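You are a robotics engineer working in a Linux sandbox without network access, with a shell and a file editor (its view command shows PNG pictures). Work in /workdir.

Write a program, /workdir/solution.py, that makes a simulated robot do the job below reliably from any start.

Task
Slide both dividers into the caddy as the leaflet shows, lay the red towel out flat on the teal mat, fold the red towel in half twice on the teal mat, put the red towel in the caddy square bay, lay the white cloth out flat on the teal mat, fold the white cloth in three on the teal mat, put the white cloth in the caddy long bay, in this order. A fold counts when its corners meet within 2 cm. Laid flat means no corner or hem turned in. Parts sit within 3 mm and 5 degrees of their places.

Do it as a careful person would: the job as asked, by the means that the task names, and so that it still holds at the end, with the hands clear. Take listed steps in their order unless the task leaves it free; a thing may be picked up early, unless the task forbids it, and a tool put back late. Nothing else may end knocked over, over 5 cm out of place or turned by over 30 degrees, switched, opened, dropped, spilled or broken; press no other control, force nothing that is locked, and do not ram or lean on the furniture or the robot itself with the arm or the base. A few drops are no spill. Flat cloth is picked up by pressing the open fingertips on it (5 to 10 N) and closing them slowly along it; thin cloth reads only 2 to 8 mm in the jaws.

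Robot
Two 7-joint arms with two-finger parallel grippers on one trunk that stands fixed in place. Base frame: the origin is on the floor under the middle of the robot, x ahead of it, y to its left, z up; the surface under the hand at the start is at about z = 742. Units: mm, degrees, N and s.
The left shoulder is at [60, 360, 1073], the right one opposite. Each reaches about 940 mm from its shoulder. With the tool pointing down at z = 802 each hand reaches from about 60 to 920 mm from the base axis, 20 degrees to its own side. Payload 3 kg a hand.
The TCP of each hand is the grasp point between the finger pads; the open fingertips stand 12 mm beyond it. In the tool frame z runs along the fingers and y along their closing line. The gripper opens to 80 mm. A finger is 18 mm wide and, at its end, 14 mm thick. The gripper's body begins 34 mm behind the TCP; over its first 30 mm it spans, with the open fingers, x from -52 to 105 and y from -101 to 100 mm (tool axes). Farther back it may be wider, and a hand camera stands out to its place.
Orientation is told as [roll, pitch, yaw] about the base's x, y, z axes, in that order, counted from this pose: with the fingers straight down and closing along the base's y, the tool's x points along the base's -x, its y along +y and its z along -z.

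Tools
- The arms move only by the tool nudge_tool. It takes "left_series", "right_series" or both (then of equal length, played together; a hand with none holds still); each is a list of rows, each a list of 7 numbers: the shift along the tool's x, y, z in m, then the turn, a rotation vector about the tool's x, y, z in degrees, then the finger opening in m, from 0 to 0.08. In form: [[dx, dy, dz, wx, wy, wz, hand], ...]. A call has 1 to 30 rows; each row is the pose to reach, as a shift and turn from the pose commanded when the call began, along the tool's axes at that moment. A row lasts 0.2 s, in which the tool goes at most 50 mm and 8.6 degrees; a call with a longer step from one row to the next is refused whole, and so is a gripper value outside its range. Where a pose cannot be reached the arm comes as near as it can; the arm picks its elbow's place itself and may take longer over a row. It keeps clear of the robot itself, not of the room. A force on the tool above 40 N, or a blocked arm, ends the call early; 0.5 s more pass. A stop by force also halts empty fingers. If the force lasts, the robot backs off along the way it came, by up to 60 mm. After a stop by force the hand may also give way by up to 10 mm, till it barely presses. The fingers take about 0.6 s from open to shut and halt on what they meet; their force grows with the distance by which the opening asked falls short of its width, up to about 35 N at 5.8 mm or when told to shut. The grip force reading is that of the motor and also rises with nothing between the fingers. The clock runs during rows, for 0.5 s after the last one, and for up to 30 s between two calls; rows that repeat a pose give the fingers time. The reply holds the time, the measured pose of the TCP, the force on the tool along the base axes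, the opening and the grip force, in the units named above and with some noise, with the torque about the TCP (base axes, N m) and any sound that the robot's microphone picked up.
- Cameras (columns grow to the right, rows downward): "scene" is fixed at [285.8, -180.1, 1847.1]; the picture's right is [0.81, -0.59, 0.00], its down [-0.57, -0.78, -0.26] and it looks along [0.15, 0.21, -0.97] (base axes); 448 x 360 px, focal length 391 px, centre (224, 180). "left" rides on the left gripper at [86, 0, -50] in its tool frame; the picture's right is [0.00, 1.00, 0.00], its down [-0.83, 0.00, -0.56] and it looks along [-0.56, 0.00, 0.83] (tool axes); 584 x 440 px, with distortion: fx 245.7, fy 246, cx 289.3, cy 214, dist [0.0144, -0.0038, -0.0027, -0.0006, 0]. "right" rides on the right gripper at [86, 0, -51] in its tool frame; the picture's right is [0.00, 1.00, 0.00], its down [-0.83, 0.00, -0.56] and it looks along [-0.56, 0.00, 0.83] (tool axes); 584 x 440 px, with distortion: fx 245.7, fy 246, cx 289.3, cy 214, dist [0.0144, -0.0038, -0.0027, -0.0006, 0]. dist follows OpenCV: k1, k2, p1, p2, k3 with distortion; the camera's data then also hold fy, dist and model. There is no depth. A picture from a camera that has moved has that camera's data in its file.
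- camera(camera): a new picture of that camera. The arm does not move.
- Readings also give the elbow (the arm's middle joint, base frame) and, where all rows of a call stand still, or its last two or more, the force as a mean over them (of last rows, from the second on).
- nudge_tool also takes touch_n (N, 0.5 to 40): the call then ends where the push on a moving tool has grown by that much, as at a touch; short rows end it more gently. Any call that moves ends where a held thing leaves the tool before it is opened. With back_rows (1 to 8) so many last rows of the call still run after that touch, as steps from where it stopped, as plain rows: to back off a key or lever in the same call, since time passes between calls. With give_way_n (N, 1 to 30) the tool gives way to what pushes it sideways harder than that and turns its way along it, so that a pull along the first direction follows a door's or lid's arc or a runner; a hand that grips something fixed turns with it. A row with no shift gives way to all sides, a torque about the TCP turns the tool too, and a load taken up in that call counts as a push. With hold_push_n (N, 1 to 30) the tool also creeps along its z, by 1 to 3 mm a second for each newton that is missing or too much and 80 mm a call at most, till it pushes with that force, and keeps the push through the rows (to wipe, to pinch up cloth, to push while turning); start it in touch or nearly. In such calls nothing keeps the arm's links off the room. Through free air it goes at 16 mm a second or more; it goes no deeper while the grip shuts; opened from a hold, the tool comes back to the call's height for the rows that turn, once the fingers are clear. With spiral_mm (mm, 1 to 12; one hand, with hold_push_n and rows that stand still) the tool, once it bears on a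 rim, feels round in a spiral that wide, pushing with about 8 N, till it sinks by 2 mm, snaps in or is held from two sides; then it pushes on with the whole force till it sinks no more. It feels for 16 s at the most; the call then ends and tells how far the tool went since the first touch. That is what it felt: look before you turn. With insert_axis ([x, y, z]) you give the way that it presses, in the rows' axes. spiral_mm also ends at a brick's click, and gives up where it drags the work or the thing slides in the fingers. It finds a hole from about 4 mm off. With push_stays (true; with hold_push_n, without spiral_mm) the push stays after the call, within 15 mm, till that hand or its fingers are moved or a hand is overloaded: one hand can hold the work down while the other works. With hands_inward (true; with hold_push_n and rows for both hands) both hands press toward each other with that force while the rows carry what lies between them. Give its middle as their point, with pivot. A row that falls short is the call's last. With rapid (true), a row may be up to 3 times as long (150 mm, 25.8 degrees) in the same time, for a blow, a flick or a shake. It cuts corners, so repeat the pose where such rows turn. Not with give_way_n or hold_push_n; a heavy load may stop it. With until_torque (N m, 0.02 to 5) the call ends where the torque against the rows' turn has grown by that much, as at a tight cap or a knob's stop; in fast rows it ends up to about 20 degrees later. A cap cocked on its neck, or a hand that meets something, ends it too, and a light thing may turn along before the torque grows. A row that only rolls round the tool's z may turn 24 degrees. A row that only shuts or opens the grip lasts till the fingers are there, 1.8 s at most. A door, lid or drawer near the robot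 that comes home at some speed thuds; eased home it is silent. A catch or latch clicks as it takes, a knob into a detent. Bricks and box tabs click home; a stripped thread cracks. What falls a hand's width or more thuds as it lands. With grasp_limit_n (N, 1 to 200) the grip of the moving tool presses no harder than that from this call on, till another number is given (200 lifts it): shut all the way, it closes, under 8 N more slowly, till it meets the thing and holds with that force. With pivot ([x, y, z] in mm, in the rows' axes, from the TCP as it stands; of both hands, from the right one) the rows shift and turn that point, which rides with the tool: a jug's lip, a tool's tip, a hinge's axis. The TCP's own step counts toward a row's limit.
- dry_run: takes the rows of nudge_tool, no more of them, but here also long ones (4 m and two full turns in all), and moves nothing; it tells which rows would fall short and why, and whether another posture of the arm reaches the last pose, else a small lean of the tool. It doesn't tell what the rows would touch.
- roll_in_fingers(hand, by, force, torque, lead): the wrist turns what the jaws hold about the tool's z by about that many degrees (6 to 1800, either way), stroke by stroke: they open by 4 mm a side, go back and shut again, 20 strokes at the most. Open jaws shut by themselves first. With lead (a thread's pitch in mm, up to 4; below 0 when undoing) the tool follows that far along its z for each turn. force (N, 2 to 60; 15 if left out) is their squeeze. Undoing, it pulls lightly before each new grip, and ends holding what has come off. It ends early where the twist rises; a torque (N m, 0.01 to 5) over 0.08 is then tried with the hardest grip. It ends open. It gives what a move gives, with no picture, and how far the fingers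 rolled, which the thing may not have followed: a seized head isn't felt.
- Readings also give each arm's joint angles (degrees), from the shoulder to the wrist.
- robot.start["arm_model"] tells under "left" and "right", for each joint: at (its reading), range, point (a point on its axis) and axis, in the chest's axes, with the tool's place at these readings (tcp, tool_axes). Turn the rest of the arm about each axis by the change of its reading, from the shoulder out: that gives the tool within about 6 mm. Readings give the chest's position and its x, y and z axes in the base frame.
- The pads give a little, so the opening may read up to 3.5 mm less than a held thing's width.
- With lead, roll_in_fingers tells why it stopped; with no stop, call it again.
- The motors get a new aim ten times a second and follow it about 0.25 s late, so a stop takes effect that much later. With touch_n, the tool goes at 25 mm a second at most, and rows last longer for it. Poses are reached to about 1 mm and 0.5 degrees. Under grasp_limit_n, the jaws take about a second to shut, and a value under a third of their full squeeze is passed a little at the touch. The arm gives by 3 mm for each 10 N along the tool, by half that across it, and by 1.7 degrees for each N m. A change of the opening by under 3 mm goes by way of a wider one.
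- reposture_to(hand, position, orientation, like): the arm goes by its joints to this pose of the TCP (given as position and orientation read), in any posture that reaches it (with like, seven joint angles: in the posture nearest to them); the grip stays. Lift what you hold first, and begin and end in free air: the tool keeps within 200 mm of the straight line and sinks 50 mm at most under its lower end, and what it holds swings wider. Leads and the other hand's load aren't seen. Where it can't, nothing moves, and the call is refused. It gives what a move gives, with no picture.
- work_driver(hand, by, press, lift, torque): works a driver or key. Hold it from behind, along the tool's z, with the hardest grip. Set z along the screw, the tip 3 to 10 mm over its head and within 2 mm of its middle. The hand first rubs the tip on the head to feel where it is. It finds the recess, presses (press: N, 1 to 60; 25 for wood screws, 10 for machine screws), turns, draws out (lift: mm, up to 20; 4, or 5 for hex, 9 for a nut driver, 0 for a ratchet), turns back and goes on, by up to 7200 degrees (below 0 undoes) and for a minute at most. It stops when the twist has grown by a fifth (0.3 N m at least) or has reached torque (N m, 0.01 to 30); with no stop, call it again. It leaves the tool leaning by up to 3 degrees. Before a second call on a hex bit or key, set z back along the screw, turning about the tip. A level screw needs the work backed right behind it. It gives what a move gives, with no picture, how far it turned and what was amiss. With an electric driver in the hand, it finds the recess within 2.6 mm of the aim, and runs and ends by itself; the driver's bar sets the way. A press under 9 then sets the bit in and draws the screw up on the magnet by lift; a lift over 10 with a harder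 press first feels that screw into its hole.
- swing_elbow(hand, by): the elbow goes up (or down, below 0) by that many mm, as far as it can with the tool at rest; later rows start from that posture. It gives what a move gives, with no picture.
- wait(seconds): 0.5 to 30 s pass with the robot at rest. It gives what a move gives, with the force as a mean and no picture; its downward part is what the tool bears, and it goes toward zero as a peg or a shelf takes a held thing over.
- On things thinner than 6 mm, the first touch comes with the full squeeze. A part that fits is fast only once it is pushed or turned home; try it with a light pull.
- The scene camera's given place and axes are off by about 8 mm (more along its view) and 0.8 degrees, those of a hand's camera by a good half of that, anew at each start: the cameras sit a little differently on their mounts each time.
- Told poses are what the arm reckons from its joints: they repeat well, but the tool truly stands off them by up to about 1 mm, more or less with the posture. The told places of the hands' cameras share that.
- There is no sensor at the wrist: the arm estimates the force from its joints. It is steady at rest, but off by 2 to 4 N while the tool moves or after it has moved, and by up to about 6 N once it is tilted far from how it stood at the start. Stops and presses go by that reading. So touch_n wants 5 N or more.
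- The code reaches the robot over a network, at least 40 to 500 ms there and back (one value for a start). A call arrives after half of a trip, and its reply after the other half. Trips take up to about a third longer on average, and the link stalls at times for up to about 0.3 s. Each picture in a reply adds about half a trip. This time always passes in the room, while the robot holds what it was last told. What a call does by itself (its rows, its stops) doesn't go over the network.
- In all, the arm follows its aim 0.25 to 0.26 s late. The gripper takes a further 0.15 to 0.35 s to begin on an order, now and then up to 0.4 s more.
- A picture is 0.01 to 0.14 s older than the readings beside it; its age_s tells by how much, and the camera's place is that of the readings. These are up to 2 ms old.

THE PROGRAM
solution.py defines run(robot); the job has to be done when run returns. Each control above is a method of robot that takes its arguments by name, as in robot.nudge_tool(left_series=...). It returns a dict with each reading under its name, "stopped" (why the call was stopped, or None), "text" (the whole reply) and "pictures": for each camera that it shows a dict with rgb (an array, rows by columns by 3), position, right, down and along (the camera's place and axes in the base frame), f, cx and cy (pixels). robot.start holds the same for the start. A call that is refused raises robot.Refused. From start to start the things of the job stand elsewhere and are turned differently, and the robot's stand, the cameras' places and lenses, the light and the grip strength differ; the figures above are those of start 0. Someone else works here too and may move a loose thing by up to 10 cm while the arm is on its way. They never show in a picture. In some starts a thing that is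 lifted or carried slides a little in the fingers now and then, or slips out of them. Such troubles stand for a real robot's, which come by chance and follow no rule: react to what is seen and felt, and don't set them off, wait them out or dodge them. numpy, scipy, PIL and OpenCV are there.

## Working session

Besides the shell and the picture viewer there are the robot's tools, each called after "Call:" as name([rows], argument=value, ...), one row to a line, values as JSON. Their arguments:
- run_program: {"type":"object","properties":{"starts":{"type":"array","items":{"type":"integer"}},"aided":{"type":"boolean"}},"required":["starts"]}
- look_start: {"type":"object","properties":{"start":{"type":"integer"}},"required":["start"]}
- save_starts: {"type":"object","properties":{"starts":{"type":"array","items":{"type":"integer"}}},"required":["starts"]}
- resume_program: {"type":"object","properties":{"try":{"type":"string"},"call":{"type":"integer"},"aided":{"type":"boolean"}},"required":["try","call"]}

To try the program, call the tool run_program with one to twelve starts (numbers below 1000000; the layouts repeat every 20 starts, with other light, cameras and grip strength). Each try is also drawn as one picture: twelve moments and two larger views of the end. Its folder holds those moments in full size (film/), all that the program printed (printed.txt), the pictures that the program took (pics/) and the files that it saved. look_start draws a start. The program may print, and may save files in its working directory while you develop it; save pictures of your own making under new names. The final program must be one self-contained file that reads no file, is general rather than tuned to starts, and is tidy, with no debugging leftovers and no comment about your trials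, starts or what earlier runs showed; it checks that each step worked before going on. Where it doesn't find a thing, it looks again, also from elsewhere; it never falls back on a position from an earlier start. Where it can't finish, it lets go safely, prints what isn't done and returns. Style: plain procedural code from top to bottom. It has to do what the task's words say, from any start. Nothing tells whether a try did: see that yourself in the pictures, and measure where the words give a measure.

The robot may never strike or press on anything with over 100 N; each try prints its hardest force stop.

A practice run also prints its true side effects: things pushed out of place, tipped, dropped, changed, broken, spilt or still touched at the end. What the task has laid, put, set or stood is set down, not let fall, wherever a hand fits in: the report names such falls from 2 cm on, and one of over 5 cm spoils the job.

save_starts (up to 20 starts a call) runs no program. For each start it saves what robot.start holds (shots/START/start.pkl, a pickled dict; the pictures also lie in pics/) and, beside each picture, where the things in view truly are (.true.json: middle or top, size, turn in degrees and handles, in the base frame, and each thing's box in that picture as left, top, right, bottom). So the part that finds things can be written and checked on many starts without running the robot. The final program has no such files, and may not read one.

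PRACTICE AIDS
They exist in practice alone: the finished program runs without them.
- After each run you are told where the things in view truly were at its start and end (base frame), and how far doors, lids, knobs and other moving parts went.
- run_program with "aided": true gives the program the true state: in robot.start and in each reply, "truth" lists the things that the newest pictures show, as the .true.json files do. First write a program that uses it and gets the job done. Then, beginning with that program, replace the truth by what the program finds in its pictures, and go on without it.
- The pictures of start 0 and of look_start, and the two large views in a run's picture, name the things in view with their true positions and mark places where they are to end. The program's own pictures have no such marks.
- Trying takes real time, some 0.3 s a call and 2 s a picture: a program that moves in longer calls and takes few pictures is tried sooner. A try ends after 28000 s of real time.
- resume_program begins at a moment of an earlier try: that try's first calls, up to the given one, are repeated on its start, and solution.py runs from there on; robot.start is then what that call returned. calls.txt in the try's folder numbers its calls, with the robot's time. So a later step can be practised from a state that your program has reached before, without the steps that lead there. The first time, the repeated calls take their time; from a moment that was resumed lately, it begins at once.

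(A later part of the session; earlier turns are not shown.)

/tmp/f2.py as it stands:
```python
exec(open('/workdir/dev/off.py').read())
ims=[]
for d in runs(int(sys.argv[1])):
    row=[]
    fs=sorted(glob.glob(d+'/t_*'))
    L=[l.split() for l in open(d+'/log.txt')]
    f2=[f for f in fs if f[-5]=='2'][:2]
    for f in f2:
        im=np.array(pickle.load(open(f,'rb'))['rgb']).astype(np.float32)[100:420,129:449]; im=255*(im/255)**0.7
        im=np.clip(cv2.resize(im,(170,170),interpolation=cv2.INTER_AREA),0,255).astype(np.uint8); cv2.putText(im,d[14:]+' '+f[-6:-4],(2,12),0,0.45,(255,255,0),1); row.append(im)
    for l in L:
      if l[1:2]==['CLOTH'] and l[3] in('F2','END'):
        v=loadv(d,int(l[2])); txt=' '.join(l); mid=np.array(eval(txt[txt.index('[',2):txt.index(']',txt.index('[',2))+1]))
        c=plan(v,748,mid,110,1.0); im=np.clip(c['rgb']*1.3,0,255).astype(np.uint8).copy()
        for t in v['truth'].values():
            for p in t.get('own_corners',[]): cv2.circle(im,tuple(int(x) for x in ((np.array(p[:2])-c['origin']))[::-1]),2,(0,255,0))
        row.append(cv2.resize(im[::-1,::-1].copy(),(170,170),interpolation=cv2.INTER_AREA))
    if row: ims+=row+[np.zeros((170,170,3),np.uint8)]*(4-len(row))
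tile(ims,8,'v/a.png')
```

Call:
run_program(starts=[0,2,3,4,5,6,9,10,11,12,14,16], aided=true)

```text
start 0: the program ran to its end; ended at 642 s after 263 calls; force stops 15, the hardest at 40 N; side effects: none; picture: runs/031_start0/film.png
truly, at the start (base frame, mm): long divider middle [510.0, 476.0, 769.0], turned -90.0 degrees; short divider middle [510.0, 417.0, 769.0], turned -90.0 degrees; red towel middle [449.0, 309.0, 756.0], its own corners [[382.0, 377.0, 753.0], [386.0, 242.0, 742.0], [508.0, 230.0, 749.0], [533.0, 359.0, 741.0]], 31% lying open; teal mat top [525.0, 40.0, 742.0], turned -90.0 degrees; caddy square bay top [457.0, -232.0, 744.0], turned -90.0 degrees; white cloth middle [624.0, 300.0, 755.0], its own corners [[575.0, 381.0, 741.0], [577.0, 242.0, 741.0], [705.0, 211.0, 741.0], [681.0, 391.0, 741.0]], 36% lying open; caddy long bay top [510.0, -382.0, 744.0], turned -90.0 degrees; caddy middle [510.0, -295.0, 760.0], turned -90.0 degrees; leaflet middle [883.0, -29.0, 873.0], turned -98.0 degrees
truly, at the end (base frame, mm): long divider middle [510.0, -316.0, 769.0], turned -90.0 degrees; short divider middle [555.0, -232.0, 769.0], turned -180.0 degrees; red towel middle [436.0, -243.0, 768.0], its own corners [[442.0, -155.0, 745.0], [419.0, -226.0, 745.0], [434.0, -205.0, 745.0], [421.0, -186.0, 745.0]], 22% lying open; teal mat top [525.0, 40.0, 742.0], turned -90.0 degrees; caddy square bay top [457.0, -232.0, 744.0], turned -90.0 degrees; white cloth middle [545.0, 46.0, 751.0], its own corners [[561.0, -6.0, 755.0], [507.0, 41.0, 749.0], [496.0, -1.0, 743.0], [572.0, -32.0, 743.0]], 28% lying open; caddy long bay top [510.0, -382.0, 744.0], turned -90.0 degrees; caddy middle [510.0, -295.0, 760.0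], turned -90.0 degrees; leaflet middle [883.0, -29.0, 873.0], turned -98.0 degrees
FAILED the fingers did not catch the cloth
white cloth: the cloth slipped out of the fingers
FAILED the white cloth does not lie flat

start 2: the program ran to its end; ended at 539 s after 252 calls; force stops 5, the hardest at 40 N; side effects: none; picture: runs/031_start2/film.png
truly, at the start (base frame, mm): long divider middle [510.0, 476.0, 769.0], turned -90.0 degrees; short divider middle [510.0, 417.0, 769.0], turned -90.0 degrees; red towel middle [449.0, 310.0, 756.0], its own corners [[382.0, 377.0, 753.0], [386.0, 243.0, 742.0], [508.0, 230.0, 749.0], [533.0, 359.0, 741.0]], 31% lying open; teal mat top [525.0, 40.0, 742.0], turned -90.0 degrees; caddy square bay top [458.0, -232.0, 744.0], turned -90.0 degrees; white cloth middle [624.0, 300.0, 755.0], its own corners [[575.0, 381.0, 741.0], [577.0, 242.0, 741.0], [705.0, 212.0, 741.0], [681.0, 391.0, 741.0]], 36% lying open; caddy long bay top [510.0, -382.0, 744.0], turned -90.0 degrees; caddy middle [510.0, -295.0, 760.0], turned -90.0 degrees
truly, at the end (base frame, mm): long divider middle [510.0, -316.0, 769.0], turned -90.0 degrees; short divider middle [555.0, -231.0, 769.0], turned -180.0 degrees; red towel middle [462.0, -233.0, 754.0], its own corners [[428.0, -179.0, 754.0], [392.0, -215.0, 759.0], [386.0, -163.0, 745.0], [415.0, -166.0, 745.0]], 30% lying open; teal mat top [525.0, 40.0, 742.0], turned -90.0 degrees; caddy square bay top [458.0, -232.0, 744.0], turned -90.0 degrees; white cloth middle [489.0, -332.0, 767.0], its own corners [[363.0, -256.0, 746.0], [549.0, -214.0, 786.0], [623.0, -344.0, 766.0], [381.0, -344.0, 756.0]], 56% lying open; caddy long bay top [510.0, -382.0,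 744.0], turned -90.0 degrees; caddy middle [510.0, -295.0, 760.0], turned -90.0 degrees

start 3: the program ran to its end; ended at 630 s after 306 calls; force stops 8, the hardest at 40 N; side effects: none; picture: runs/031_start3/film.png
truly, at the start (base frame, mm): long divider middle [510.0, 476.0, 769.0], turned -90.0 degrees; short divider middle [510.0, 417.0, 769.0], turned -90.0 degrees; red towel middle [449.0, 309.0, 756.0], its own corners [[382.0, 377.0, 753.0], [386.0, 242.0, 742.0], [508.0, 230.0, 749.0], [533.0, 359.0, 741.0]], 31% lying open; teal mat top [525.0, 40.0, 742.0], turned -90.0 degrees; caddy square bay top [457.0, -232.0, 744.0], turned -90.0 degrees; white cloth middle [624.0, 300.0, 755.0], its own corners [[575.0, 381.0, 741.0], [577.0, 242.0, 741.0], [705.0, 211.0, 741.0], [681.0, 391.0, 741.0]], 36% lying open; caddy long bay top [510.0, -382.0, 744.0], turned -90.0 degrees; caddy middle [510.0, -295.0, 760.0], turned -90.0 degrees; leaflet middle [865.0, 2.0, 873.0], turned -102.0 degrees; stock carton middle [915.0, 500.0, 795.0], turned -94.0 degrees
truly, at the end (base frame, mm): long divider middle [511.0, -316.0, 787.0], turned -91.0 degrees; short divider middle [556.0, -231.0, 788.0], turned 180.0 degrees; red towel middle [475.0, -256.0, 768.0], its own corners [[447.0, -199.0, 767.0], [431.0, -246.0, 745.0], [470.0, -271.0, 745.0], [524.0, -226.0, 746.0]], 21% lying open; teal mat top [525.0, 40.0, 742.0], turned -90.0 degrees; caddy square bay top [459.0, -231.0, 744.0], turned -90.0 degrees; white cloth middle [520.0, -362.0, 763.0], its own corners [[455.0, -268.0, 808.0], [625.0, -383.0, 755.0], [633.0, -330.0, 771.0], [392.0, -348.0, 747.0]], 37% lying open; caddy long bay top [511.0, -381.0, 744.0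], turned -90.0 degrees; caddy middle [511.0, -294.0, 760.0], turned -90.0 degrees
FAILED the fingers did not catch the cloth
white cloth: stopped in row 1 (left hand): the arm was blocked (upper arm on something outside); the commanded pose is now the measured one

start 4: the program ran to its end; ended at 620 s after 274 calls; force stops 6, the hardest at 40 N; side effects: none; picture: runs/031_start4/film.png
truly, at the start (base frame, mm): long divider middle [510.0, 476.0, 769.0], turned -90.0 degrees; short divider middle [510.0, 417.0, 769.0], turned -90.0 degrees; red towel middle [449.0, 310.0, 756.0], its own corners [[382.0, 377.0, 753.0], [386.0, 243.0, 742.0], [508.0, 230.0, 749.0], [533.0, 359.0, 741.0]], 31% lying open; teal mat top [525.0, 40.0, 742.0], turned -90.0 degrees; caddy square bay top [458.0, -232.0, 744.0], turned -90.0 degrees; white cloth middle [624.0, 300.0, 755.0], its own corners [[575.0, 381.0, 741.0], [577.0, 242.0, 741.0], [705.0, 212.0, 741.0], [681.0, 391.0, 741.0]], 36% lying open; caddy long bay top [510.0, -382.0, 744.0], turned -90.0 degrees; caddy middle [510.0, -295.0, 760.0], turned -90.0 degrees
truly, at the end (base frame, mm): long divider middle [510.0, -315.0, 769.0], turned -90.0 degrees; short divider middle [555.0, -232.0, 769.0], turned 180.0 degrees; red towel middle [454.0, -233.0, 753.0], its own corners [[395.0, -185.0, 745.0], [416.0, -178.0, 751.0], [385.0, -167.0, 746.0], [417.0, -155.0, 745.0]], 30% lying open; teal mat top [525.0, 40.0, 742.0], turned -90.0 degrees; caddy square bay top [458.0, -232.0, 744.0], turned -90.0 degrees; white cloth middle [455.0, 33.0, 749.0], its own corners [[405.0, 188.0, 743.0], [375.0, -49.0, 743.0], [417.0, -101.0, 750.0], [610.0, 59.0, 743.0]], 65% lying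 open; caddy long bay top [510.0, -382.0, 744.0], turned -90.0 degrees; caddy middle [510.0, -295.0, 760.0], turned -90.0 degrees; leaflet middle [881.0, -134.0, 873.0], turned -95.0 degrees
white cloth: stopped in row 1 (left hand): the arm was blocked (upper arm on something outside); the commanded pose is now the measured one
FAILED the white cloth does not lie flat

start 5: the program ran to its end; ended at 599 s after 258 calls; force stops 4, the hardest at 40 N; side effects: none; picture: runs/031_start5/film.png
truly, at the start (base frame, mm): long divider middle [510.0, 476.0, 769.0], turned -90.0 degrees; short divider middle [510.0, 417.0, 769.0], turned -90.0 degrees; red towel middle [449.0, 310.0, 756.0], its own corners [[382.0, 377.0, 753.0], [386.0, 243.0, 742.0], [508.0, 230.0, 749.0], [533.0, 359.0, 741.0]], 31% lying open; teal mat top [525.0, 40.0, 742.0], turned -90.0 degrees; caddy square bay top [458.0, -232.0, 744.0], turned -90.0 degrees; white cloth middle [624.0, 300.0, 755.0], its own corners [[575.0, 381.0, 741.0], [577.0, 242.0, 741.0], [705.0, 212.0, 741.0], [681.0, 391.0, 741.0]], 36% lying open; caddy long bay top [510.0, -382.0, 744.0], turned -90.0 degrees; caddy middle [510.0, -295.0, 760.0], turned -90.0 degrees; leaflet middle [880.0, 42.0, 873.0], turned -87.0 degrees
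truly, at the end (base frame, mm): long divider middle [510.0, -316.0, 769.0], turned -90.0 degrees; short divider middle [555.0, -232.0, 769.0], turned -180.0 degrees; red towel middle [448.0, -265.0, 763.0], its own corners [[407.0, -184.0, 761.0], [419.0, -225.0, 745.0], [393.0, -245.0, 746.0], [490.0, -236.0, 745.0]], 26% lying open; teal mat top [525.0, 40.0, 742.0], turned -90.0 degrees; caddy square bay top [458.0, -232.0, 744.0], turned -90.0 degrees; white cloth middle [527.0, -353.0, 766.0], its own corners [[477.0, -233.0, 767.0], [634.0, -358.0, 747.0], [632.0, -352.0, 784.0], [387.0, -352.0, 745.0]], 40% lying open; caddy long bay top [510.0, -382.0, 744.0], turned -90.0 degrees; caddy middle [510.0, -295.0, 760.0], turned -90.0 degrees
FAILED the fingers did not catch the cloth

start 6: the program ran to its end; ended at 576 s after 265 calls; force stops 5, the hardest at 40 N; side effects: none; picture: runs/031_start6/film.png
truly, at the start (base frame, mm): long divider middle [510.0, 476.0, 769.0], turned -90.0 degrees; short divider middle [510.0, 417.0, 769.0], turned -90.0 degrees; red towel middle [449.0, 309.0, 756.0], its own corners [[382.0, 377.0, 753.0], [386.0, 242.0, 742.0], [508.0, 230.0, 749.0], [533.0, 359.0, 741.0]], 31% lying open; teal mat top [525.0, 40.0, 742.0], turned -90.0 degrees; caddy square bay top [457.0, -232.0, 744.0], turned -90.0 degrees; white cloth middle [624.0, 300.0, 755.0], its own corners [[575.0, 381.0, 741.0], [577.0, 242.0, 741.0], [705.0, 211.0, 741.0], [681.0, 391.0, 741.0]], 36% lying open; caddy long bay top [510.0, -382.0, 744.0], turned -90.0 degrees; leaflet middle [825.0, 55.0, 873.0], turned -90.0 degrees; caddy middle [510.0, -295.0, 760.0], turned -90.0 degrees
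truly, at the end (base frame, mm): long divider middle [509.0, -316.0, 769.0], turned -90.0 degrees; short divider middle [555.0, -232.0, 769.0], turned 180.0 degrees; red towel middle [455.0, -238.0, 752.0], its own corners [[422.0, -205.0, 745.0], [400.0, -180.0, 764.0], [400.0, -159.0, 745.0], [399.0, -178.0, 745.0]], 30% lying open; teal mat top [525.0, 40.0, 742.0], turned -90.0 degrees; caddy square bay top [457.0, -232.0, 744.0], turned -90.0 degrees; white cloth middle [526.0, -354.0, 764.0], its own corners [[457.0, -261.0, 754.0], [647.0, -356.0, 747.0], [623.0, -346.0, 769.0], [379.0, -352.0, 752.0]], 39% lying open; caddy long bay top [510.0, -382.0, 744.0], turned -90.0 degrees; caddy middle [510.0, -295.0, 760.0], turned -90.0 degrees

start 9: the program ran to its end; ended at 529 s after 241 calls; force stops 4, the hardest at 40 N; side effects: none; picture: runs/031_start9/film.png
truly, at the start (base frame, mm): long divider middle [510.0, 476.0, 769.0], turned -90.0 degrees; short divider middle [510.0, 417.0, 769.0], turned -90.0 degrees; red towel middle [449.0, 309.0, 756.0], its own corners [[382.0, 377.0, 753.0], [386.0, 242.0, 742.0], [508.0, 230.0, 749.0], [533.0, 359.0, 741.0]], 31% lying open; teal mat top [525.0, 40.0, 742.0], turned -90.0 degrees; caddy square bay top [457.0, -232.0, 744.0], turned -90.0 degrees; white cloth middle [624.0, 300.0, 755.0], its own corners [[575.0, 381.0, 741.0], [577.0, 242.0, 741.0], [705.0, 211.0, 741.0], [681.0, 391.0, 741.0]], 36% lying open; caddy long bay top [510.0, -382.0, 744.0], turned -90.0 degrees; leaflet middle [867.0, -61.0, 873.0], turned -94.0 degrees; caddy middle [510.0, -295.0, 760.0], turned -90.0 degrees
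truly, at the end (base frame, mm): long divider middle [510.0, -315.0, 769.0], turned -90.0 degrees; short divider middle [555.0, -231.0, 769.0], turned 180.0 degrees; red towel middle [461.0, -257.0, 763.0], its own corners [[398.0, -201.0, 749.0], [391.0, -217.0, 750.0], [429.0, -278.0, 745.0], [482.0, -298.0, 747.0]], 21% lying open; teal mat top [525.0, 40.0, 742.0], turned -90.0 degrees; caddy square bay top [458.0, -231.0, 744.0], turned -90.0 degrees; white cloth middle [494.0, -334.0, 768.0], its own corners [[373.0, -235.0, 752.0], [454.0, -307.0, 796.0], [638.0, -379.0, 765.0], [392.0, -360.0, 754.0]], 53% lying open; caddy long bay top [510.0, -382.0, 744.0], turned -90.0 degrees; caddy middle [510.0, -295.0, 760.0], turned -90.0 degrees
FAILED the fingers did not catch the cloth

start 10: the program ran to its end; ended at 612 s after 265 calls; force stops 3, the hardest at 40 N; side effects: none; picture: runs/031_start10/film.png
truly, at the start (base frame, mm): long divider middle [510.0, 476.0, 769.0], turned -90.0 degrees; short divider middle [510.0, 417.0, 769.0], turned -90.0 degrees; red towel middle [449.0, 309.0, 756.0], its own corners [[382.0, 377.0, 753.0], [386.0, 242.0, 742.0], [508.0, 230.0, 749.0], [533.0, 359.0, 741.0]], 31% lying open; teal mat top [525.0, 40.0, 742.0], turned -90.0 degrees; caddy square bay top [457.0, -232.0, 744.0], turned -90.0 degrees; white cloth middle [624.0, 300.0, 755.0], its own corners [[575.0, 381.0, 741.0], [577.0, 242.0, 741.0], [705.0, 211.0, 741.0], [681.0, 391.0, 741.0]], 36% lying open; caddy long bay top [510.0, -382.0, 744.0], turned -90.0 degrees; caddy middle [510.0, -295.0, 760.0], turned -90.0 degrees; stock carton middle [915.0, 500.0, 795.0], turned -94.0 degrees
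truly, at the end (base frame, mm): long divider middle [511.0, -316.0, 769.0], turned -90.0 degrees; short divider middle [556.0, -232.0, 769.0], turned -180.0 degrees; red towel middle [448.0, -236.0, 750.0], its own corners [[409.0, -206.0, 745.0], [390.0, -198.0, 768.0], [390.0, -167.0, 754.0], [383.0, -173.0, 747.0]], 29% lying open; teal mat top [525.0, 40.0, 742.0], turned -90.0 degrees; caddy square bay top [457.0, -232.0, 744.0], turned -90.0 degrees; white cloth middle [526.0, -370.0, 758.0], its own corners [[461.0, -276.0, 786.0], [637.0, -376.0, 745.0], [630.0, -348.0, 769.0], [395.0, -340.0, 748.0]], 39% lying open; caddy long bay top [510.0, -382.0, 744.0], turned -90.0 degrees; caddy middle [510.0, -295.0, 760.0], turned -90.0 degrees; leaflet middle [810.0, -96.0, 873.0], turned -100.0 degrees

start 11: the program ran to its end; ended at 601 s after 262 calls; force stops 2, the hardest at 40 N; side effects: none; picture: runs/031_start11/film.png
truly, at the start (base frame, mm): long divider middle [510.0, 476.0, 769.0], turned -90.0 degrees; short divider middle [510.0, 417.0, 769.0], turned -90.0 degrees; red towel middle [449.0, 310.0, 756.0], its own corners [[382.0, 377.0, 753.0], [386.0, 243.0, 742.0], [508.0, 230.0, 749.0], [533.0, 359.0, 741.0]], 31% lying open; teal mat top [525.0, 40.0, 742.0], turned -90.0 degrees; caddy square bay top [458.0, -232.0, 744.0], turned -90.0 degrees; white cloth middle [624.0, 300.0, 755.0], its own corners [[575.0, 381.0, 741.0], [577.0, 242.0, 741.0], [705.0, 212.0, 741.0], [681.0, 391.0, 741.0]], 36% lying open; caddy long bay top [510.0, -382.0, 744.0], turned -90.0 degrees; caddy middle [510.0, -295.0, 760.0], turned -90.0 degrees
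truly, at the end (base frame, mm): long divider middle [510.0, -316.0, 769.0], turned -90.0 degrees; short divider middle [555.0, -232.0, 769.0], turned 180.0 degrees; red towel middle [485.0, -250.0, 763.0], its own corners [[415.0, -185.0, 747.0], [422.0, -220.0, 745.0], [436.0, -275.0, 745.0], [471.0, -228.0, 745.0]], 23% lying open; teal mat top [525.0, 40.0, 742.0], turned -90.0 degrees; caddy square bay top [458.0, -232.0, 744.0], turned -90.0 degrees; white cloth middle [523.0, -377.0, 757.0], its own corners [[441.0, -316.0, 808.0], [638.0, -420.0, 745.0], [630.0, -337.0, 762.0], [391.0, -351.0, 745.0]], 34% lying open; caddy long bay top [510.0, -382.0, 744.0], turned -90.0 degrees; caddy middle [510.0, -295.0, 760.0], turned -90.0 degrees; leaflet middle [816.0, -131.0, 873.0], turned -101.0 degrees
FAILED the fingers did not catch the cloth

start 12: the program ran to its end; ended at 562 s after 273 calls; force stops 4, the hardest at 40 N; side effects: none; picture: runs/031_start12/film.png
truly, at the start (base frame, mm): long divider middle [510.0, 476.0, 769.0], turned -90.0 degrees; short divider middle [510.0, 417.0, 769.0], turned -90.0 degrees; red towel middle [449.0, 309.0, 756.0], its own corners [[382.0, 377.0, 753.0], [386.0, 242.0, 742.0], [508.0, 230.0, 749.0], [533.0, 359.0, 741.0]], 31% lying open; teal mat top [525.0, 40.0, 742.0], turned -90.0 degrees; caddy square bay top [457.0, -232.0, 744.0], turned -90.0 degrees; white cloth middle [624.0, 300.0, 755.0], its own corners [[575.0, 381.0, 741.0], [577.0, 242.0, 741.0], [705.0, 211.0, 741.0], [681.0, 391.0, 741.0]], 36% lying open; caddy long bay top [510.0, -382.0, 744.0], turned -90.0 degrees; caddy middle [510.0, -295.0, 760.0], turned -90.0 degrees; leaflet middle [869.0,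 -6.0, 873.0], turned -98.0 degrees
truly, at the end (base frame, mm): long divider middle [510.0, -316.0, 769.0], turned -90.0 degrees; short divider middle [556.0, -232.0, 769.0], turned -180.0 degrees; red towel middle [448.0, -232.0, 752.0], its own corners [[401.0, -201.0, 745.0], [399.0, -184.0, 756.0], [396.0, -155.0, 748.0], [394.0, -152.0, 745.0]], 30% lying open; teal mat top [525.0, 40.0, 742.0], turned -90.0 degrees; caddy square bay top [457.0, -232.0, 744.0], turned -90.0 degrees; white cloth middle [477.0, 81.0, 745.0], its own corners [[534.0, 241.0, 742.0], [617.0, 5.0, 746.0], [406.0, -63.0, 770.0], [476.0, 169.0, 747.0]], 74% lying open; caddy long bay top [510.0, -382.0, 744.0], turned -90.0 degrees; caddy middle [510.0, -295.0, 760.0], turned -90.0 degrees; leaflet middle [869.0, -6.0, 873.0], turned -98.0 degrees
white cloth: stopped in row 1 (left hand): the arm was blocked (upper arm on something outside); the commanded pose is now the measured one
FAILED the white cloth does not lie flat

start 14: the program ran to its end; ended at 564 s after 275 calls; force stops 4, the hardest at 40 N; side effects: none; picture: runs/031_start14/film.png
truly, at the start (base frame, mm): long divider middle [510.0, 476.0, 769.0], turned -90.0 degrees; short divider middle [510.0, 417.0, 769.0], turned -90.0 degrees; red towel middle [449.0, 310.0, 756.0], its own corners [[382.0, 377.0, 753.0], [386.0, 243.0, 742.0], [508.0, 230.0, 749.0], [533.0, 359.0, 741.0]], 31% lying open; teal mat top [525.0, 40.0, 742.0], turned -90.0 degrees; caddy square bay top [458.0, -232.0, 744.0], turned -90.0 degrees; white cloth middle [624.0, 300.0, 755.0], its own corners [[575.0, 381.0, 741.0], [577.0, 242.0, 741.0], [705.0, 212.0, 741.0], [681.0, 391.0, 741.0]],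 36% lying open; caddy long bay top [510.0, -382.0, 744.0], turned -90.0 degrees; caddy middle [510.0, -295.0, 760.0], turned -90.0 degrees; leaflet middle [870.0, -83.0, 873.0], turned -95.0 degrees
truly, at the end (base frame, mm): long divider middle [511.0, -316.0, 769.0], turned -90.0 degrees; short divider middle [556.0, -231.0, 769.0], turned -180.0 degrees; red towel middle [445.0, -229.0, 753.0], its own corners [[402.0, -173.0, 745.0], [391.0, -176.0, 760.0], [386.0, -164.0, 757.0], [384.0, -174.0, 745.0]], 28% lying open; teal mat top [525.0, 40.0, 742.0], turned -90.0 degrees; caddy square bay top [458.0, -232.0, 744.0], turned -90.0 degrees; white cloth middle [494.0, -331.0, 769.0], its own corners [[365.0, -243.0, 763.0], [453.0, -322.0, 794.0], [637.0, -351.0, 770.0], [388.0, -357.0, 746.0]], 45% lying open; caddy long bay top [510.0, -382.0, 744.0], turned -90.0 degrees; caddy middle [510.0, -295.0, 760.0], turned -90.0 degrees; leaflet middle [870.0, -83.0, 873.0], turned -95.0 degrees

start 16: the program ran to its end; ended at 610 s after 281 calls; force stops 5, the hardest at 40 N; side effects: none; picture: runs/031_start16/film.png
truly, at the start (base frame, mm): long divider middle [510.0, 476.0, 769.0], turned -90.0 degrees; short divider middle [510.0, 417.0, 769.0], turned -90.0 degrees; red towel middle [449.0, 310.0, 756.0], its own corners [[382.0, 377.0, 753.0], [386.0, 243.0, 742.0], [508.0, 230.0, 749.0], [533.0, 359.0, 741.0]], 31% lying open; teal mat top [525.0, 40.0, 742.0], turned -90.0 degrees; caddy square bay top [458.0, -232.0, 744.0], turned -90.0 degrees; white cloth middle [624.0, 300.0, 755.0], its own corners [[575.0, 381.0, 741.0], [577.0, 242.0, 741.0], [705.0, 212.0, 741.0], [681.0, 391.0, 741.0]], 36% lying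 open; caddy long bay top [510.0, -382.0, 744.0], turned -90.0 degrees; caddy middle [510.0, -295.0, 760.0], turned -90.0 degrees
truly, at the end (base frame, mm): long divider middle [510.0, -314.0, 786.0], turned -90.0 degrees; short divider middle [508.0, 417.0, 769.0], turned -90.0 degrees; red towel middle [477.0, -263.0, 762.0], its own corners [[424.0, -212.0, 762.0], [413.0, -223.0, 766.0], [465.0, -297.0, 745.0], [516.0, -260.0, 745.0]], 20% lying open; teal mat top [525.0, 40.0, 742.0], turned -90.0 degrees; caddy square bay top [458.0, -232.0, 744.0], turned -90.0 degrees; white cloth middle [496.0, -317.0, 778.0], its own corners [[386.0, -217.0, 745.0], [459.0, -281.0, 799.0], [634.0, -387.0, 770.0], [401.0, -350.0, 756.0]], 51% lying open; caddy long bay top [511.0, -382.0, 744.0], turned -90.0 degrees; caddy middle [511.0, -295.0, 760.0], turned -90.0 degrees
FAILED the fingers did not catch the cloth
```

```bash
cd /workdir; python3 dev/brief.py 31; sed -i "s/if l\[1:2\]==\['CLOTH'\] and l\[3\] in('F2','END'):/if l[1:2]==['CLOTH'] and l[3] in('F2','END') and len(row)<4 and 'white' not in L[L.index(l)+1]:/" /tmp/f2.py; python3 /tmp/f2.py 31
```

```text
0 
  red{margin:8,leans:(-18,-6),rims:(1.0,3.0),wide2:60.0,bite:(34,28,36,28),fall:0,stowh:24} [155x152g24a28 31%] LAY (2.8 3.2) [261x185g40a59 63%] LAY (2.0 2.4) [259x253g11a92 99%] SMOOTH [266x260g12a95 100%] j (1.8 3.2) 
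   far-near [[0,-21],[0,4]] F1 268x127g22a43 miss [ 5 23] flat[ 4 21] G99.7 j j j j j (0.0 2.4) FAILED the fingers did not catch the cloth (3.6) 
  white{stowh:24,zover:-8,wide:60.0,bite:(34,28,30,30),hover:(2,3,3.6,6)} [174x165g51a32 36%] FETCH (2.0) [193x164g65a34 38%] LAY (2.0) W117 W117 W117 W117 W117 W117 W117 (1.6) [259x244g28a83 87%] SMOOTH [268x245g19a88 93%] LAY j j j (0.2 2.0) j j (0.0) j j j j j (1.4) TROUBLE the cloth slipped out of the fingers [169x141g46a26 28%] FAILED the white cloth does not lie flat
2 
  red{margin:13,leans:(-18,-6),rims:(1.0,3.0),wide2:60.0,bite:(34,28,36,28),fall:1,stowh:24} [156x154g23a28 31%] LAY (2.5 3.6) [268x190g36a66 70%] LAY (2.9 3.2) [264x257g16a93 100%] j (2.9 2.9) 
   far-near [[-25,25],[-21,3]] F1 278x142g25a52 miss [26 36] flat[22 36] G120.8 j j j j j (2.5 2.9) W116 W105 W106 W110 
   F2 150x139g18a27 max 65/64 [[23,-30,7],[-12,-63,12],[0,0,1],[19,-7,1]] top 777.0 (6.1) 
   END  max 53/51 [[42,-16,12],[7,-49,16],[0,0,3],[30,-3,3]] top 787.0 
  white{stowh:24,zover:-3,wide:60.0,bite:(34,28,30,30),hover:(2,3,4.6,6)} [176x166g50a32 36%] FETCH (2.2) [188x159g41a32 36%] LAY (2.2) (1.8) [264x262g15a95 100%] (2.2 2.2) 
   F1 265x96g14a33 L[84,-5,1] R[89,0,8] top 760.0 (12.6 1.8) 
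   END  L[-88,-18,10] R[-130,-74,-20] top 804.0 at[ 479 -289]
3 
  red{margin:8,leans:(-14,0),rims:(3.0,8.0),wide2:60.0,bite:(34,28,36,28),fall:0,stowh:24} [158x154g23a28 31%] LAY (2.5 3.2) [264x181g31a58 62%] LAY (2.5 2.5) [264x253g12a91 98%] SMOOTH j [268x263g11a97 100%] j j (2.9 2.9) 
   far-near [[8,-1],[13,34]] F1 268x144g20a51 miss [12 37] flat[ 9 37] G111.4 j j j j j (0.0 3.6) FAILED the fingers did not catch the cloth (3.1) 
  white{stowh:24,zover:-8,wide:60.0,bite:(34,28,38,30),hover:(2,3,4.0,6)} [179x169g51a33 36%] FETCH (2.7) [187x182g43a37 41%] LAY (2.2) W112 W112 W112 W112 W112 W112 W112 (1.8) W175 STOP:row 1 (left hand): the arm was blocked (upper arm on something o TROUBLE stopped in row 1 (left hand): the arm was blocked (upper arm on somethin W175 W175 W158 [192x169g39a36 39%] LAY (2.2) (2.3) [249x249g43a78 81%] LAY (2.2 2.2) [256x252g27a85 87%] (2.3 2.9) 
   F1 265x108g27a35 L[95,-19,0] R[58,0,41] top 784.0 (2.2 3.1) 
   END  L[-80,62,-61] R[53,-7,16] top 816.0 at[ 526 -332]
4 
  red{margin:13,leans:(-18,-6),rims:(3.0,8.0),wide2:60.0,bite:(34,28,36,36),fall:1,stowh:24} [155x153g23a28 31%] LAY j (2.5 3.5) [260x178g58a53 57%] LAY (2.5 2.5) [263x249g11a91 97%] SMOOTH [268x262g12a96 100%] j (2.5 2.5) 
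   far-near [[-20,27],[-16,7]] F1 275x143g22a52 miss [18 34] flat[18 34] G114.7 j j j j j (11.2 3.0) 
   F2 148x131g16a25 max 37/37 [[0,0,1],[1,8,12],[-31,20,2],[-7,27,1]] top 785.0 (3.5) 
   END  max 37/37 [[0,0,3],[21,7,9],[-10,18,4],[22,30,3]] top 776.0 
  white{stowh:24,zover:-3,wide:60.0,bite:(34,28,38,30),hover:(2,3,3.6,6)} [177x167g50a33 36%] FETCH (2.2) [184x182g41a37 41%] LAY (2.0 2.5) W154 W120 W130 W142 W146 W176 W167 STOP:row 1 (left hand): the arm was blocked (upper arm on something o TROUBLE stopped in row 1 (left hand): the arm was blocked (upper arm on somethin W107 [268x85g29a25 29%] LAY (2.5 2.5) W120 W117 W107 [260x195g109a47 51%] LAY (2.0 3.8) [262x242g122a60 65%] FAILED the white cloth does not lie flat
5 
  red{margin:8,leans:(-18,-6),rims:(1.0,3.0),wide2:60.0,bite:(34,28,36,36),fall:0,stowh:16} [157x154g23a28 31%] LAY (2.8 4.0) [260x190g46a61 65%] LAY (2.8 2.5) [262x252g16a91 98%] SMOOTH [263x262g13a95 100%] (2.5 2.5) 
   far-near [[-23,30],[-17,-1]] F1 278x143g25a52 miss [18 38] flat[18 38] G120.6 j j j (0.0 2.5) FAILED the fingers did not catch the cloth (3.2) 
  white{stowh:24,zover:-8,wide:60.0,bite:(34,28,30,30),hover:(2,3,4.6,6)} [175x165g50a32 36%] FETCH (2.0) [200x154g37a35 39%] LAY (2.0) (2.2) [260x249g11a90 96%] SMOOTH [264x260g9a95 100%] (2.5 2.0) 
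   F1 270x100g17a35 L[90,-12,2] R[81,-8,18] top 761.0 (2.2 3.0) 
   END  L[-119,89,-22] R[6,2,37] top 807.0 at[ 532 -323]
6 
  red{margin:13,leans:(-14,0),rims:(1.0,3.0),wide2:60.0,bite:(34,28,36,36),fall:1,stowh:16} [158x154g24a29 31%] LAY (2.7 3.3) [274x190g25a67 71%] LAY (2.1 2.4) [261x255g9a93 97%] j (2.4 2.7) 
   far-near [[-12,31],[-13,7]] F1 270x147g22a54 miss [16 37] flat[16 34] G124.9 j j j j j (2.4 1.8) 
   F2 147x142g19a27 max 46/46 [[0,0,1],[-35,9,20],[-37,27,2],[-32,24,1]] top 773.0 (3.9) 
   END  max 51/51 [[0,0,3],[-22,25,23],[-22,46,3],[-23,27,3]] top 775.0 
  white{stowh:24,zover:-3,wide:60.0,bite:(34,28,30,30),hover:(2,3,4.0,6)} [176x166g50a32 36%] FETCH (2.1) [204x152g54a32 36%] LAY (2.1) (2.1) [263x258g12a92 97%] SMOOTH [269x262g11a97 100%] j j (2.1 2.1) 
   F1 267x98g15a33 L[86,6,14] R[77,13,3] top 760.0 (10.8 3.6) 
   END  L[-91,78,-2] R[9,24,22] top 807.0 at[ 526 -328]
9 
  red{margin:8,leans:(-18,-6),rims:(3.0,8.0),wide2:46.0,bite:(34,28,36,28),fall:0,stowh:16} [156x153g23a28 31%] LAY (2.9 3.6) [262x183g50a58 61%] LAY (2.2 2.5) [261x256g10a93 98%] (2.5 2.8) 
   far-near [[-21,31],[-18,7]] F1 276x142g23a52 miss [21 40] flat[20 38] G113.4 j j j j (0.0 2.2) FAILED the fingers did not catch the cloth (2.6) 
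  white{stowh:24,zover:-8,wide:52.0,bite:(34,28,38,30),hover:(2,3,3.6,6)} [177x168g50a32 36%] FETCH (3.1) [178x178g58a34 38%] LAY (2.2) (2.2) [261x260g15a94 100%] (2.1 2.1) 
   F1 265x99g21a34 L[90,-12,3] R[75,-4,15] top 759.0 (2.1 11.6) 
   END  L[-125,-19,2] R[-71,-184,-31] top 806.0 at[ 464 -320]
10 
  red{margin:13,leans:(-18,-6),rims:(3.0,8.0),wide2:46.0,bite:(34,28,36,28),fall:1,stowh:16} [156x152g23a28 31%] LAY (2.5 3.1) [258x190g17a66 69%] LAY (2.5 2.7) [261x248g9a90 93%] SMOOTH [265x261g10a96 100%] j (2.7 2.5) 
   far-near [[-12,27],[-9,17]] F1 271x147g17a54 miss [21 31] flat[20 31] G120.1 j j (2.3 2.7) 
   F2 151x133g13a27 max 36/35 [[0,0,1],[-25,-10,3],[-26,24,7],[-17,19,1]] top 769.0 (4.4) 
   END  max 44/43 [[0,0,3],[-19,8,26],[-19,39,12],[-27,33,5]] top 768.0 
  white{stowh:24,zover:-3,wide:52.0,bite:(34,28,38,30),hover:(2,3,4.6,6)} [177x167g50a32 36%] FETCH (1.9) [205x166g57a36 39%] LAY (2.3) (2.3) [265x261g12a95 100%] (2.1 2.5) 
   F1 264x91g15a32 L[80,-7,1] R[71,-2,21] top 767.0 (11.8 2.9) 
   END  L[-64,66,-38] R[28,7,24] top 802.0 at[ 530 -335]
11 
  red{margin:8,leans:(-14,0),rims:(1.0,3.0),wide2:46.0,bite:(34,28,36,28),fall:0,stowh:24} [157x153g24a28 31%] LAY (2.6 3.6) [263x182g56a56 60%] LAY (3.0 2.6) [261x247g21a88 95%] SMOOTH [265x260g11a95 100%] j j (2.6 3.6) 
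   far-near [[-21,26],[-17,-3]] F1 272x142g30a51 miss [18 34] flat[18 34] G121.5 j j (0.0 2.0) FAILED the fingers did not catch the cloth (2.3) 
  white{stowh:24,zover:-8,wide:52.0,bite:(34,28,30,30),hover:(2,3,4.0,6)} [175x165g49a32 36%] FETCH (2.0) [181x167g42a34 38%] LAY (2.0) (2.0) [255x253g14a87 91%] SMOOTH [267x259g16a94 100%] (2.3 2.3) 
   F1 266x99g20a34 L[87,-10,2] R[78,-1,20] top 763.0 (2.0 2.6) 
   END  L[-35,50,-63] R[83,8,17] top 808.0 at[ 525 -356]
12 
  red{margin:13,leans:(-18,-6),rims:(1.0,3.0),wide2:46.0,bite:(34,28,36,36),fall:1,stowh:24} [155x153g23a28 31%] LAY (2.6 3.5) [263x184g66a54 58%] LAY (2.7 2.6) [262x247g10a90 97%] SMOOTH [268x260g13a96 100%] j j (2.4 2.9) 
   far-near [[-12,27],[-15,11]] F1 268x145g20a53 miss [19 30] flat[19 30] G128.2 j j j (2.2 2.2) W128 W117 W117 W123 
   F2 154x130g19a25 max 58/58 [[0,0,1],[-37,1,2],[-27,51,3],[-24,47,1]] top 781.0 (4.0) 
   END  max 49/49 [[0,0,3],[-2,17,14],[-5,46,6],[-7,49,3]] top 769.0 
  white{stowh:24,zover:-3,wide:52.0,bite:(34,28,30,30),hover:(2,3,3.6,6)} [176x166g50a32 36%] FETCH (2.6) [190x178g42a37 41%] LAY (1.9 2.7) W152 W121 W132 W125 W129 W179 W181 STOP:row 1 (left hand): the arm was blocked (upper arm on something o TROUBLE stopped in row 1 (left hand): the arm was blocked (upper arm on somethin W107 [265x103g33a33 37%] LAY (1.9 2.2) [272x166g80a42 44%] LAY (2.9 1.9) [261x231g77a69 74%] FAILED the white cloth does not lie flat
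14 
  red{margin:8,leans:(-18,-6),rims:(3.0,8.0),wide2:46.0,bite:(34,28,36,36),fall:0,stowh:24} [156x153g22a28 31%] LAY (2.8 11.0) [264x181g27a62 66%] LAY (2.8 2.8) [261x248g10a90 96%] SMOOTH [265x260g12a96 100%] (2.8 2.6) 
   far-near [[4,0],[1,15]] F1 268x135g17a48 miss [ 5 16] flat[ 4 16] G105.9 j j j (3.2 2.2) W110 W107 
   F2 142x134g17a24 max 39/39 [[21,-13,5],[0,0,1],[2,21,1],[6,14,1]] top 775.0 (4.0) 
   END  max 22/18 [[0,0,3],[-10,-2,19],[-15,9,16],[-18,-1,3]] top 772.0 
  white{stowh:24,zover:-8,wide:52.0,bite:(34,28,38,30),hover:(2,3,4.6,6)} [177x168g52a32 37%] FETCH (2.0) [194x156g44a35 38%] LAY (2.2) (2.0) [265x251g12a91 96%] SMOOTH j [265x262g10a96 100%] (2.0 2.4) 
   F1 267x98g15a34 L[83,-9,0] R[94,-3,10] top 760.0 (12.0 2.4) 
   END  L[-114,-23,-17] R[-28,-184,-24] top 803.0 at[ 460 -318]
16 STOP:row 2 (left hand): the held thing left the tool; the commanded p 
  red{margin:13,leans:(-14,0),rims:(3.0,8.0),wide2:46.0,bite:(34,28,36,36),fall:1,stowh:24} [156x152g22a28 31%] LAY (3.0 3.3) [252x179g53a49 52%] LAY (2.6 2.2) [259x253g20a90 97%] SMOOTH [259x258g13a93 100%] j j (2.6 2.6) 
   far-near [[-18,27],[-26,6]] F1 270x142g20a51 miss [31 33] flat[27 33] G110.2 j j (0.0 2.2) FAILED the fingers did not catch the cloth (2.6) 
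  white{stowh:24,zover:-3,wide:52.0,bite:(34,28,38,30),hover:(2,3,4.0,6)} [177x170g50a33 37%] FETCH (2.2) [206x157g49a35 38%] LAY (1.9 2.2) [255x254g20a84 90%] SMOOTH [258x257g12a90 97%] LAY j j (1.9 1.9) [262x250g21a85 91%] (1.9 1.9) 
   F1 260x101g20a34 L[94,-15,8] R[85,-3,21] top 764.0 (1.9 8.9) 
   END  L[-133,-15,11] R[-105,-175,-29] top 825.0 at[ 470 -308]
```

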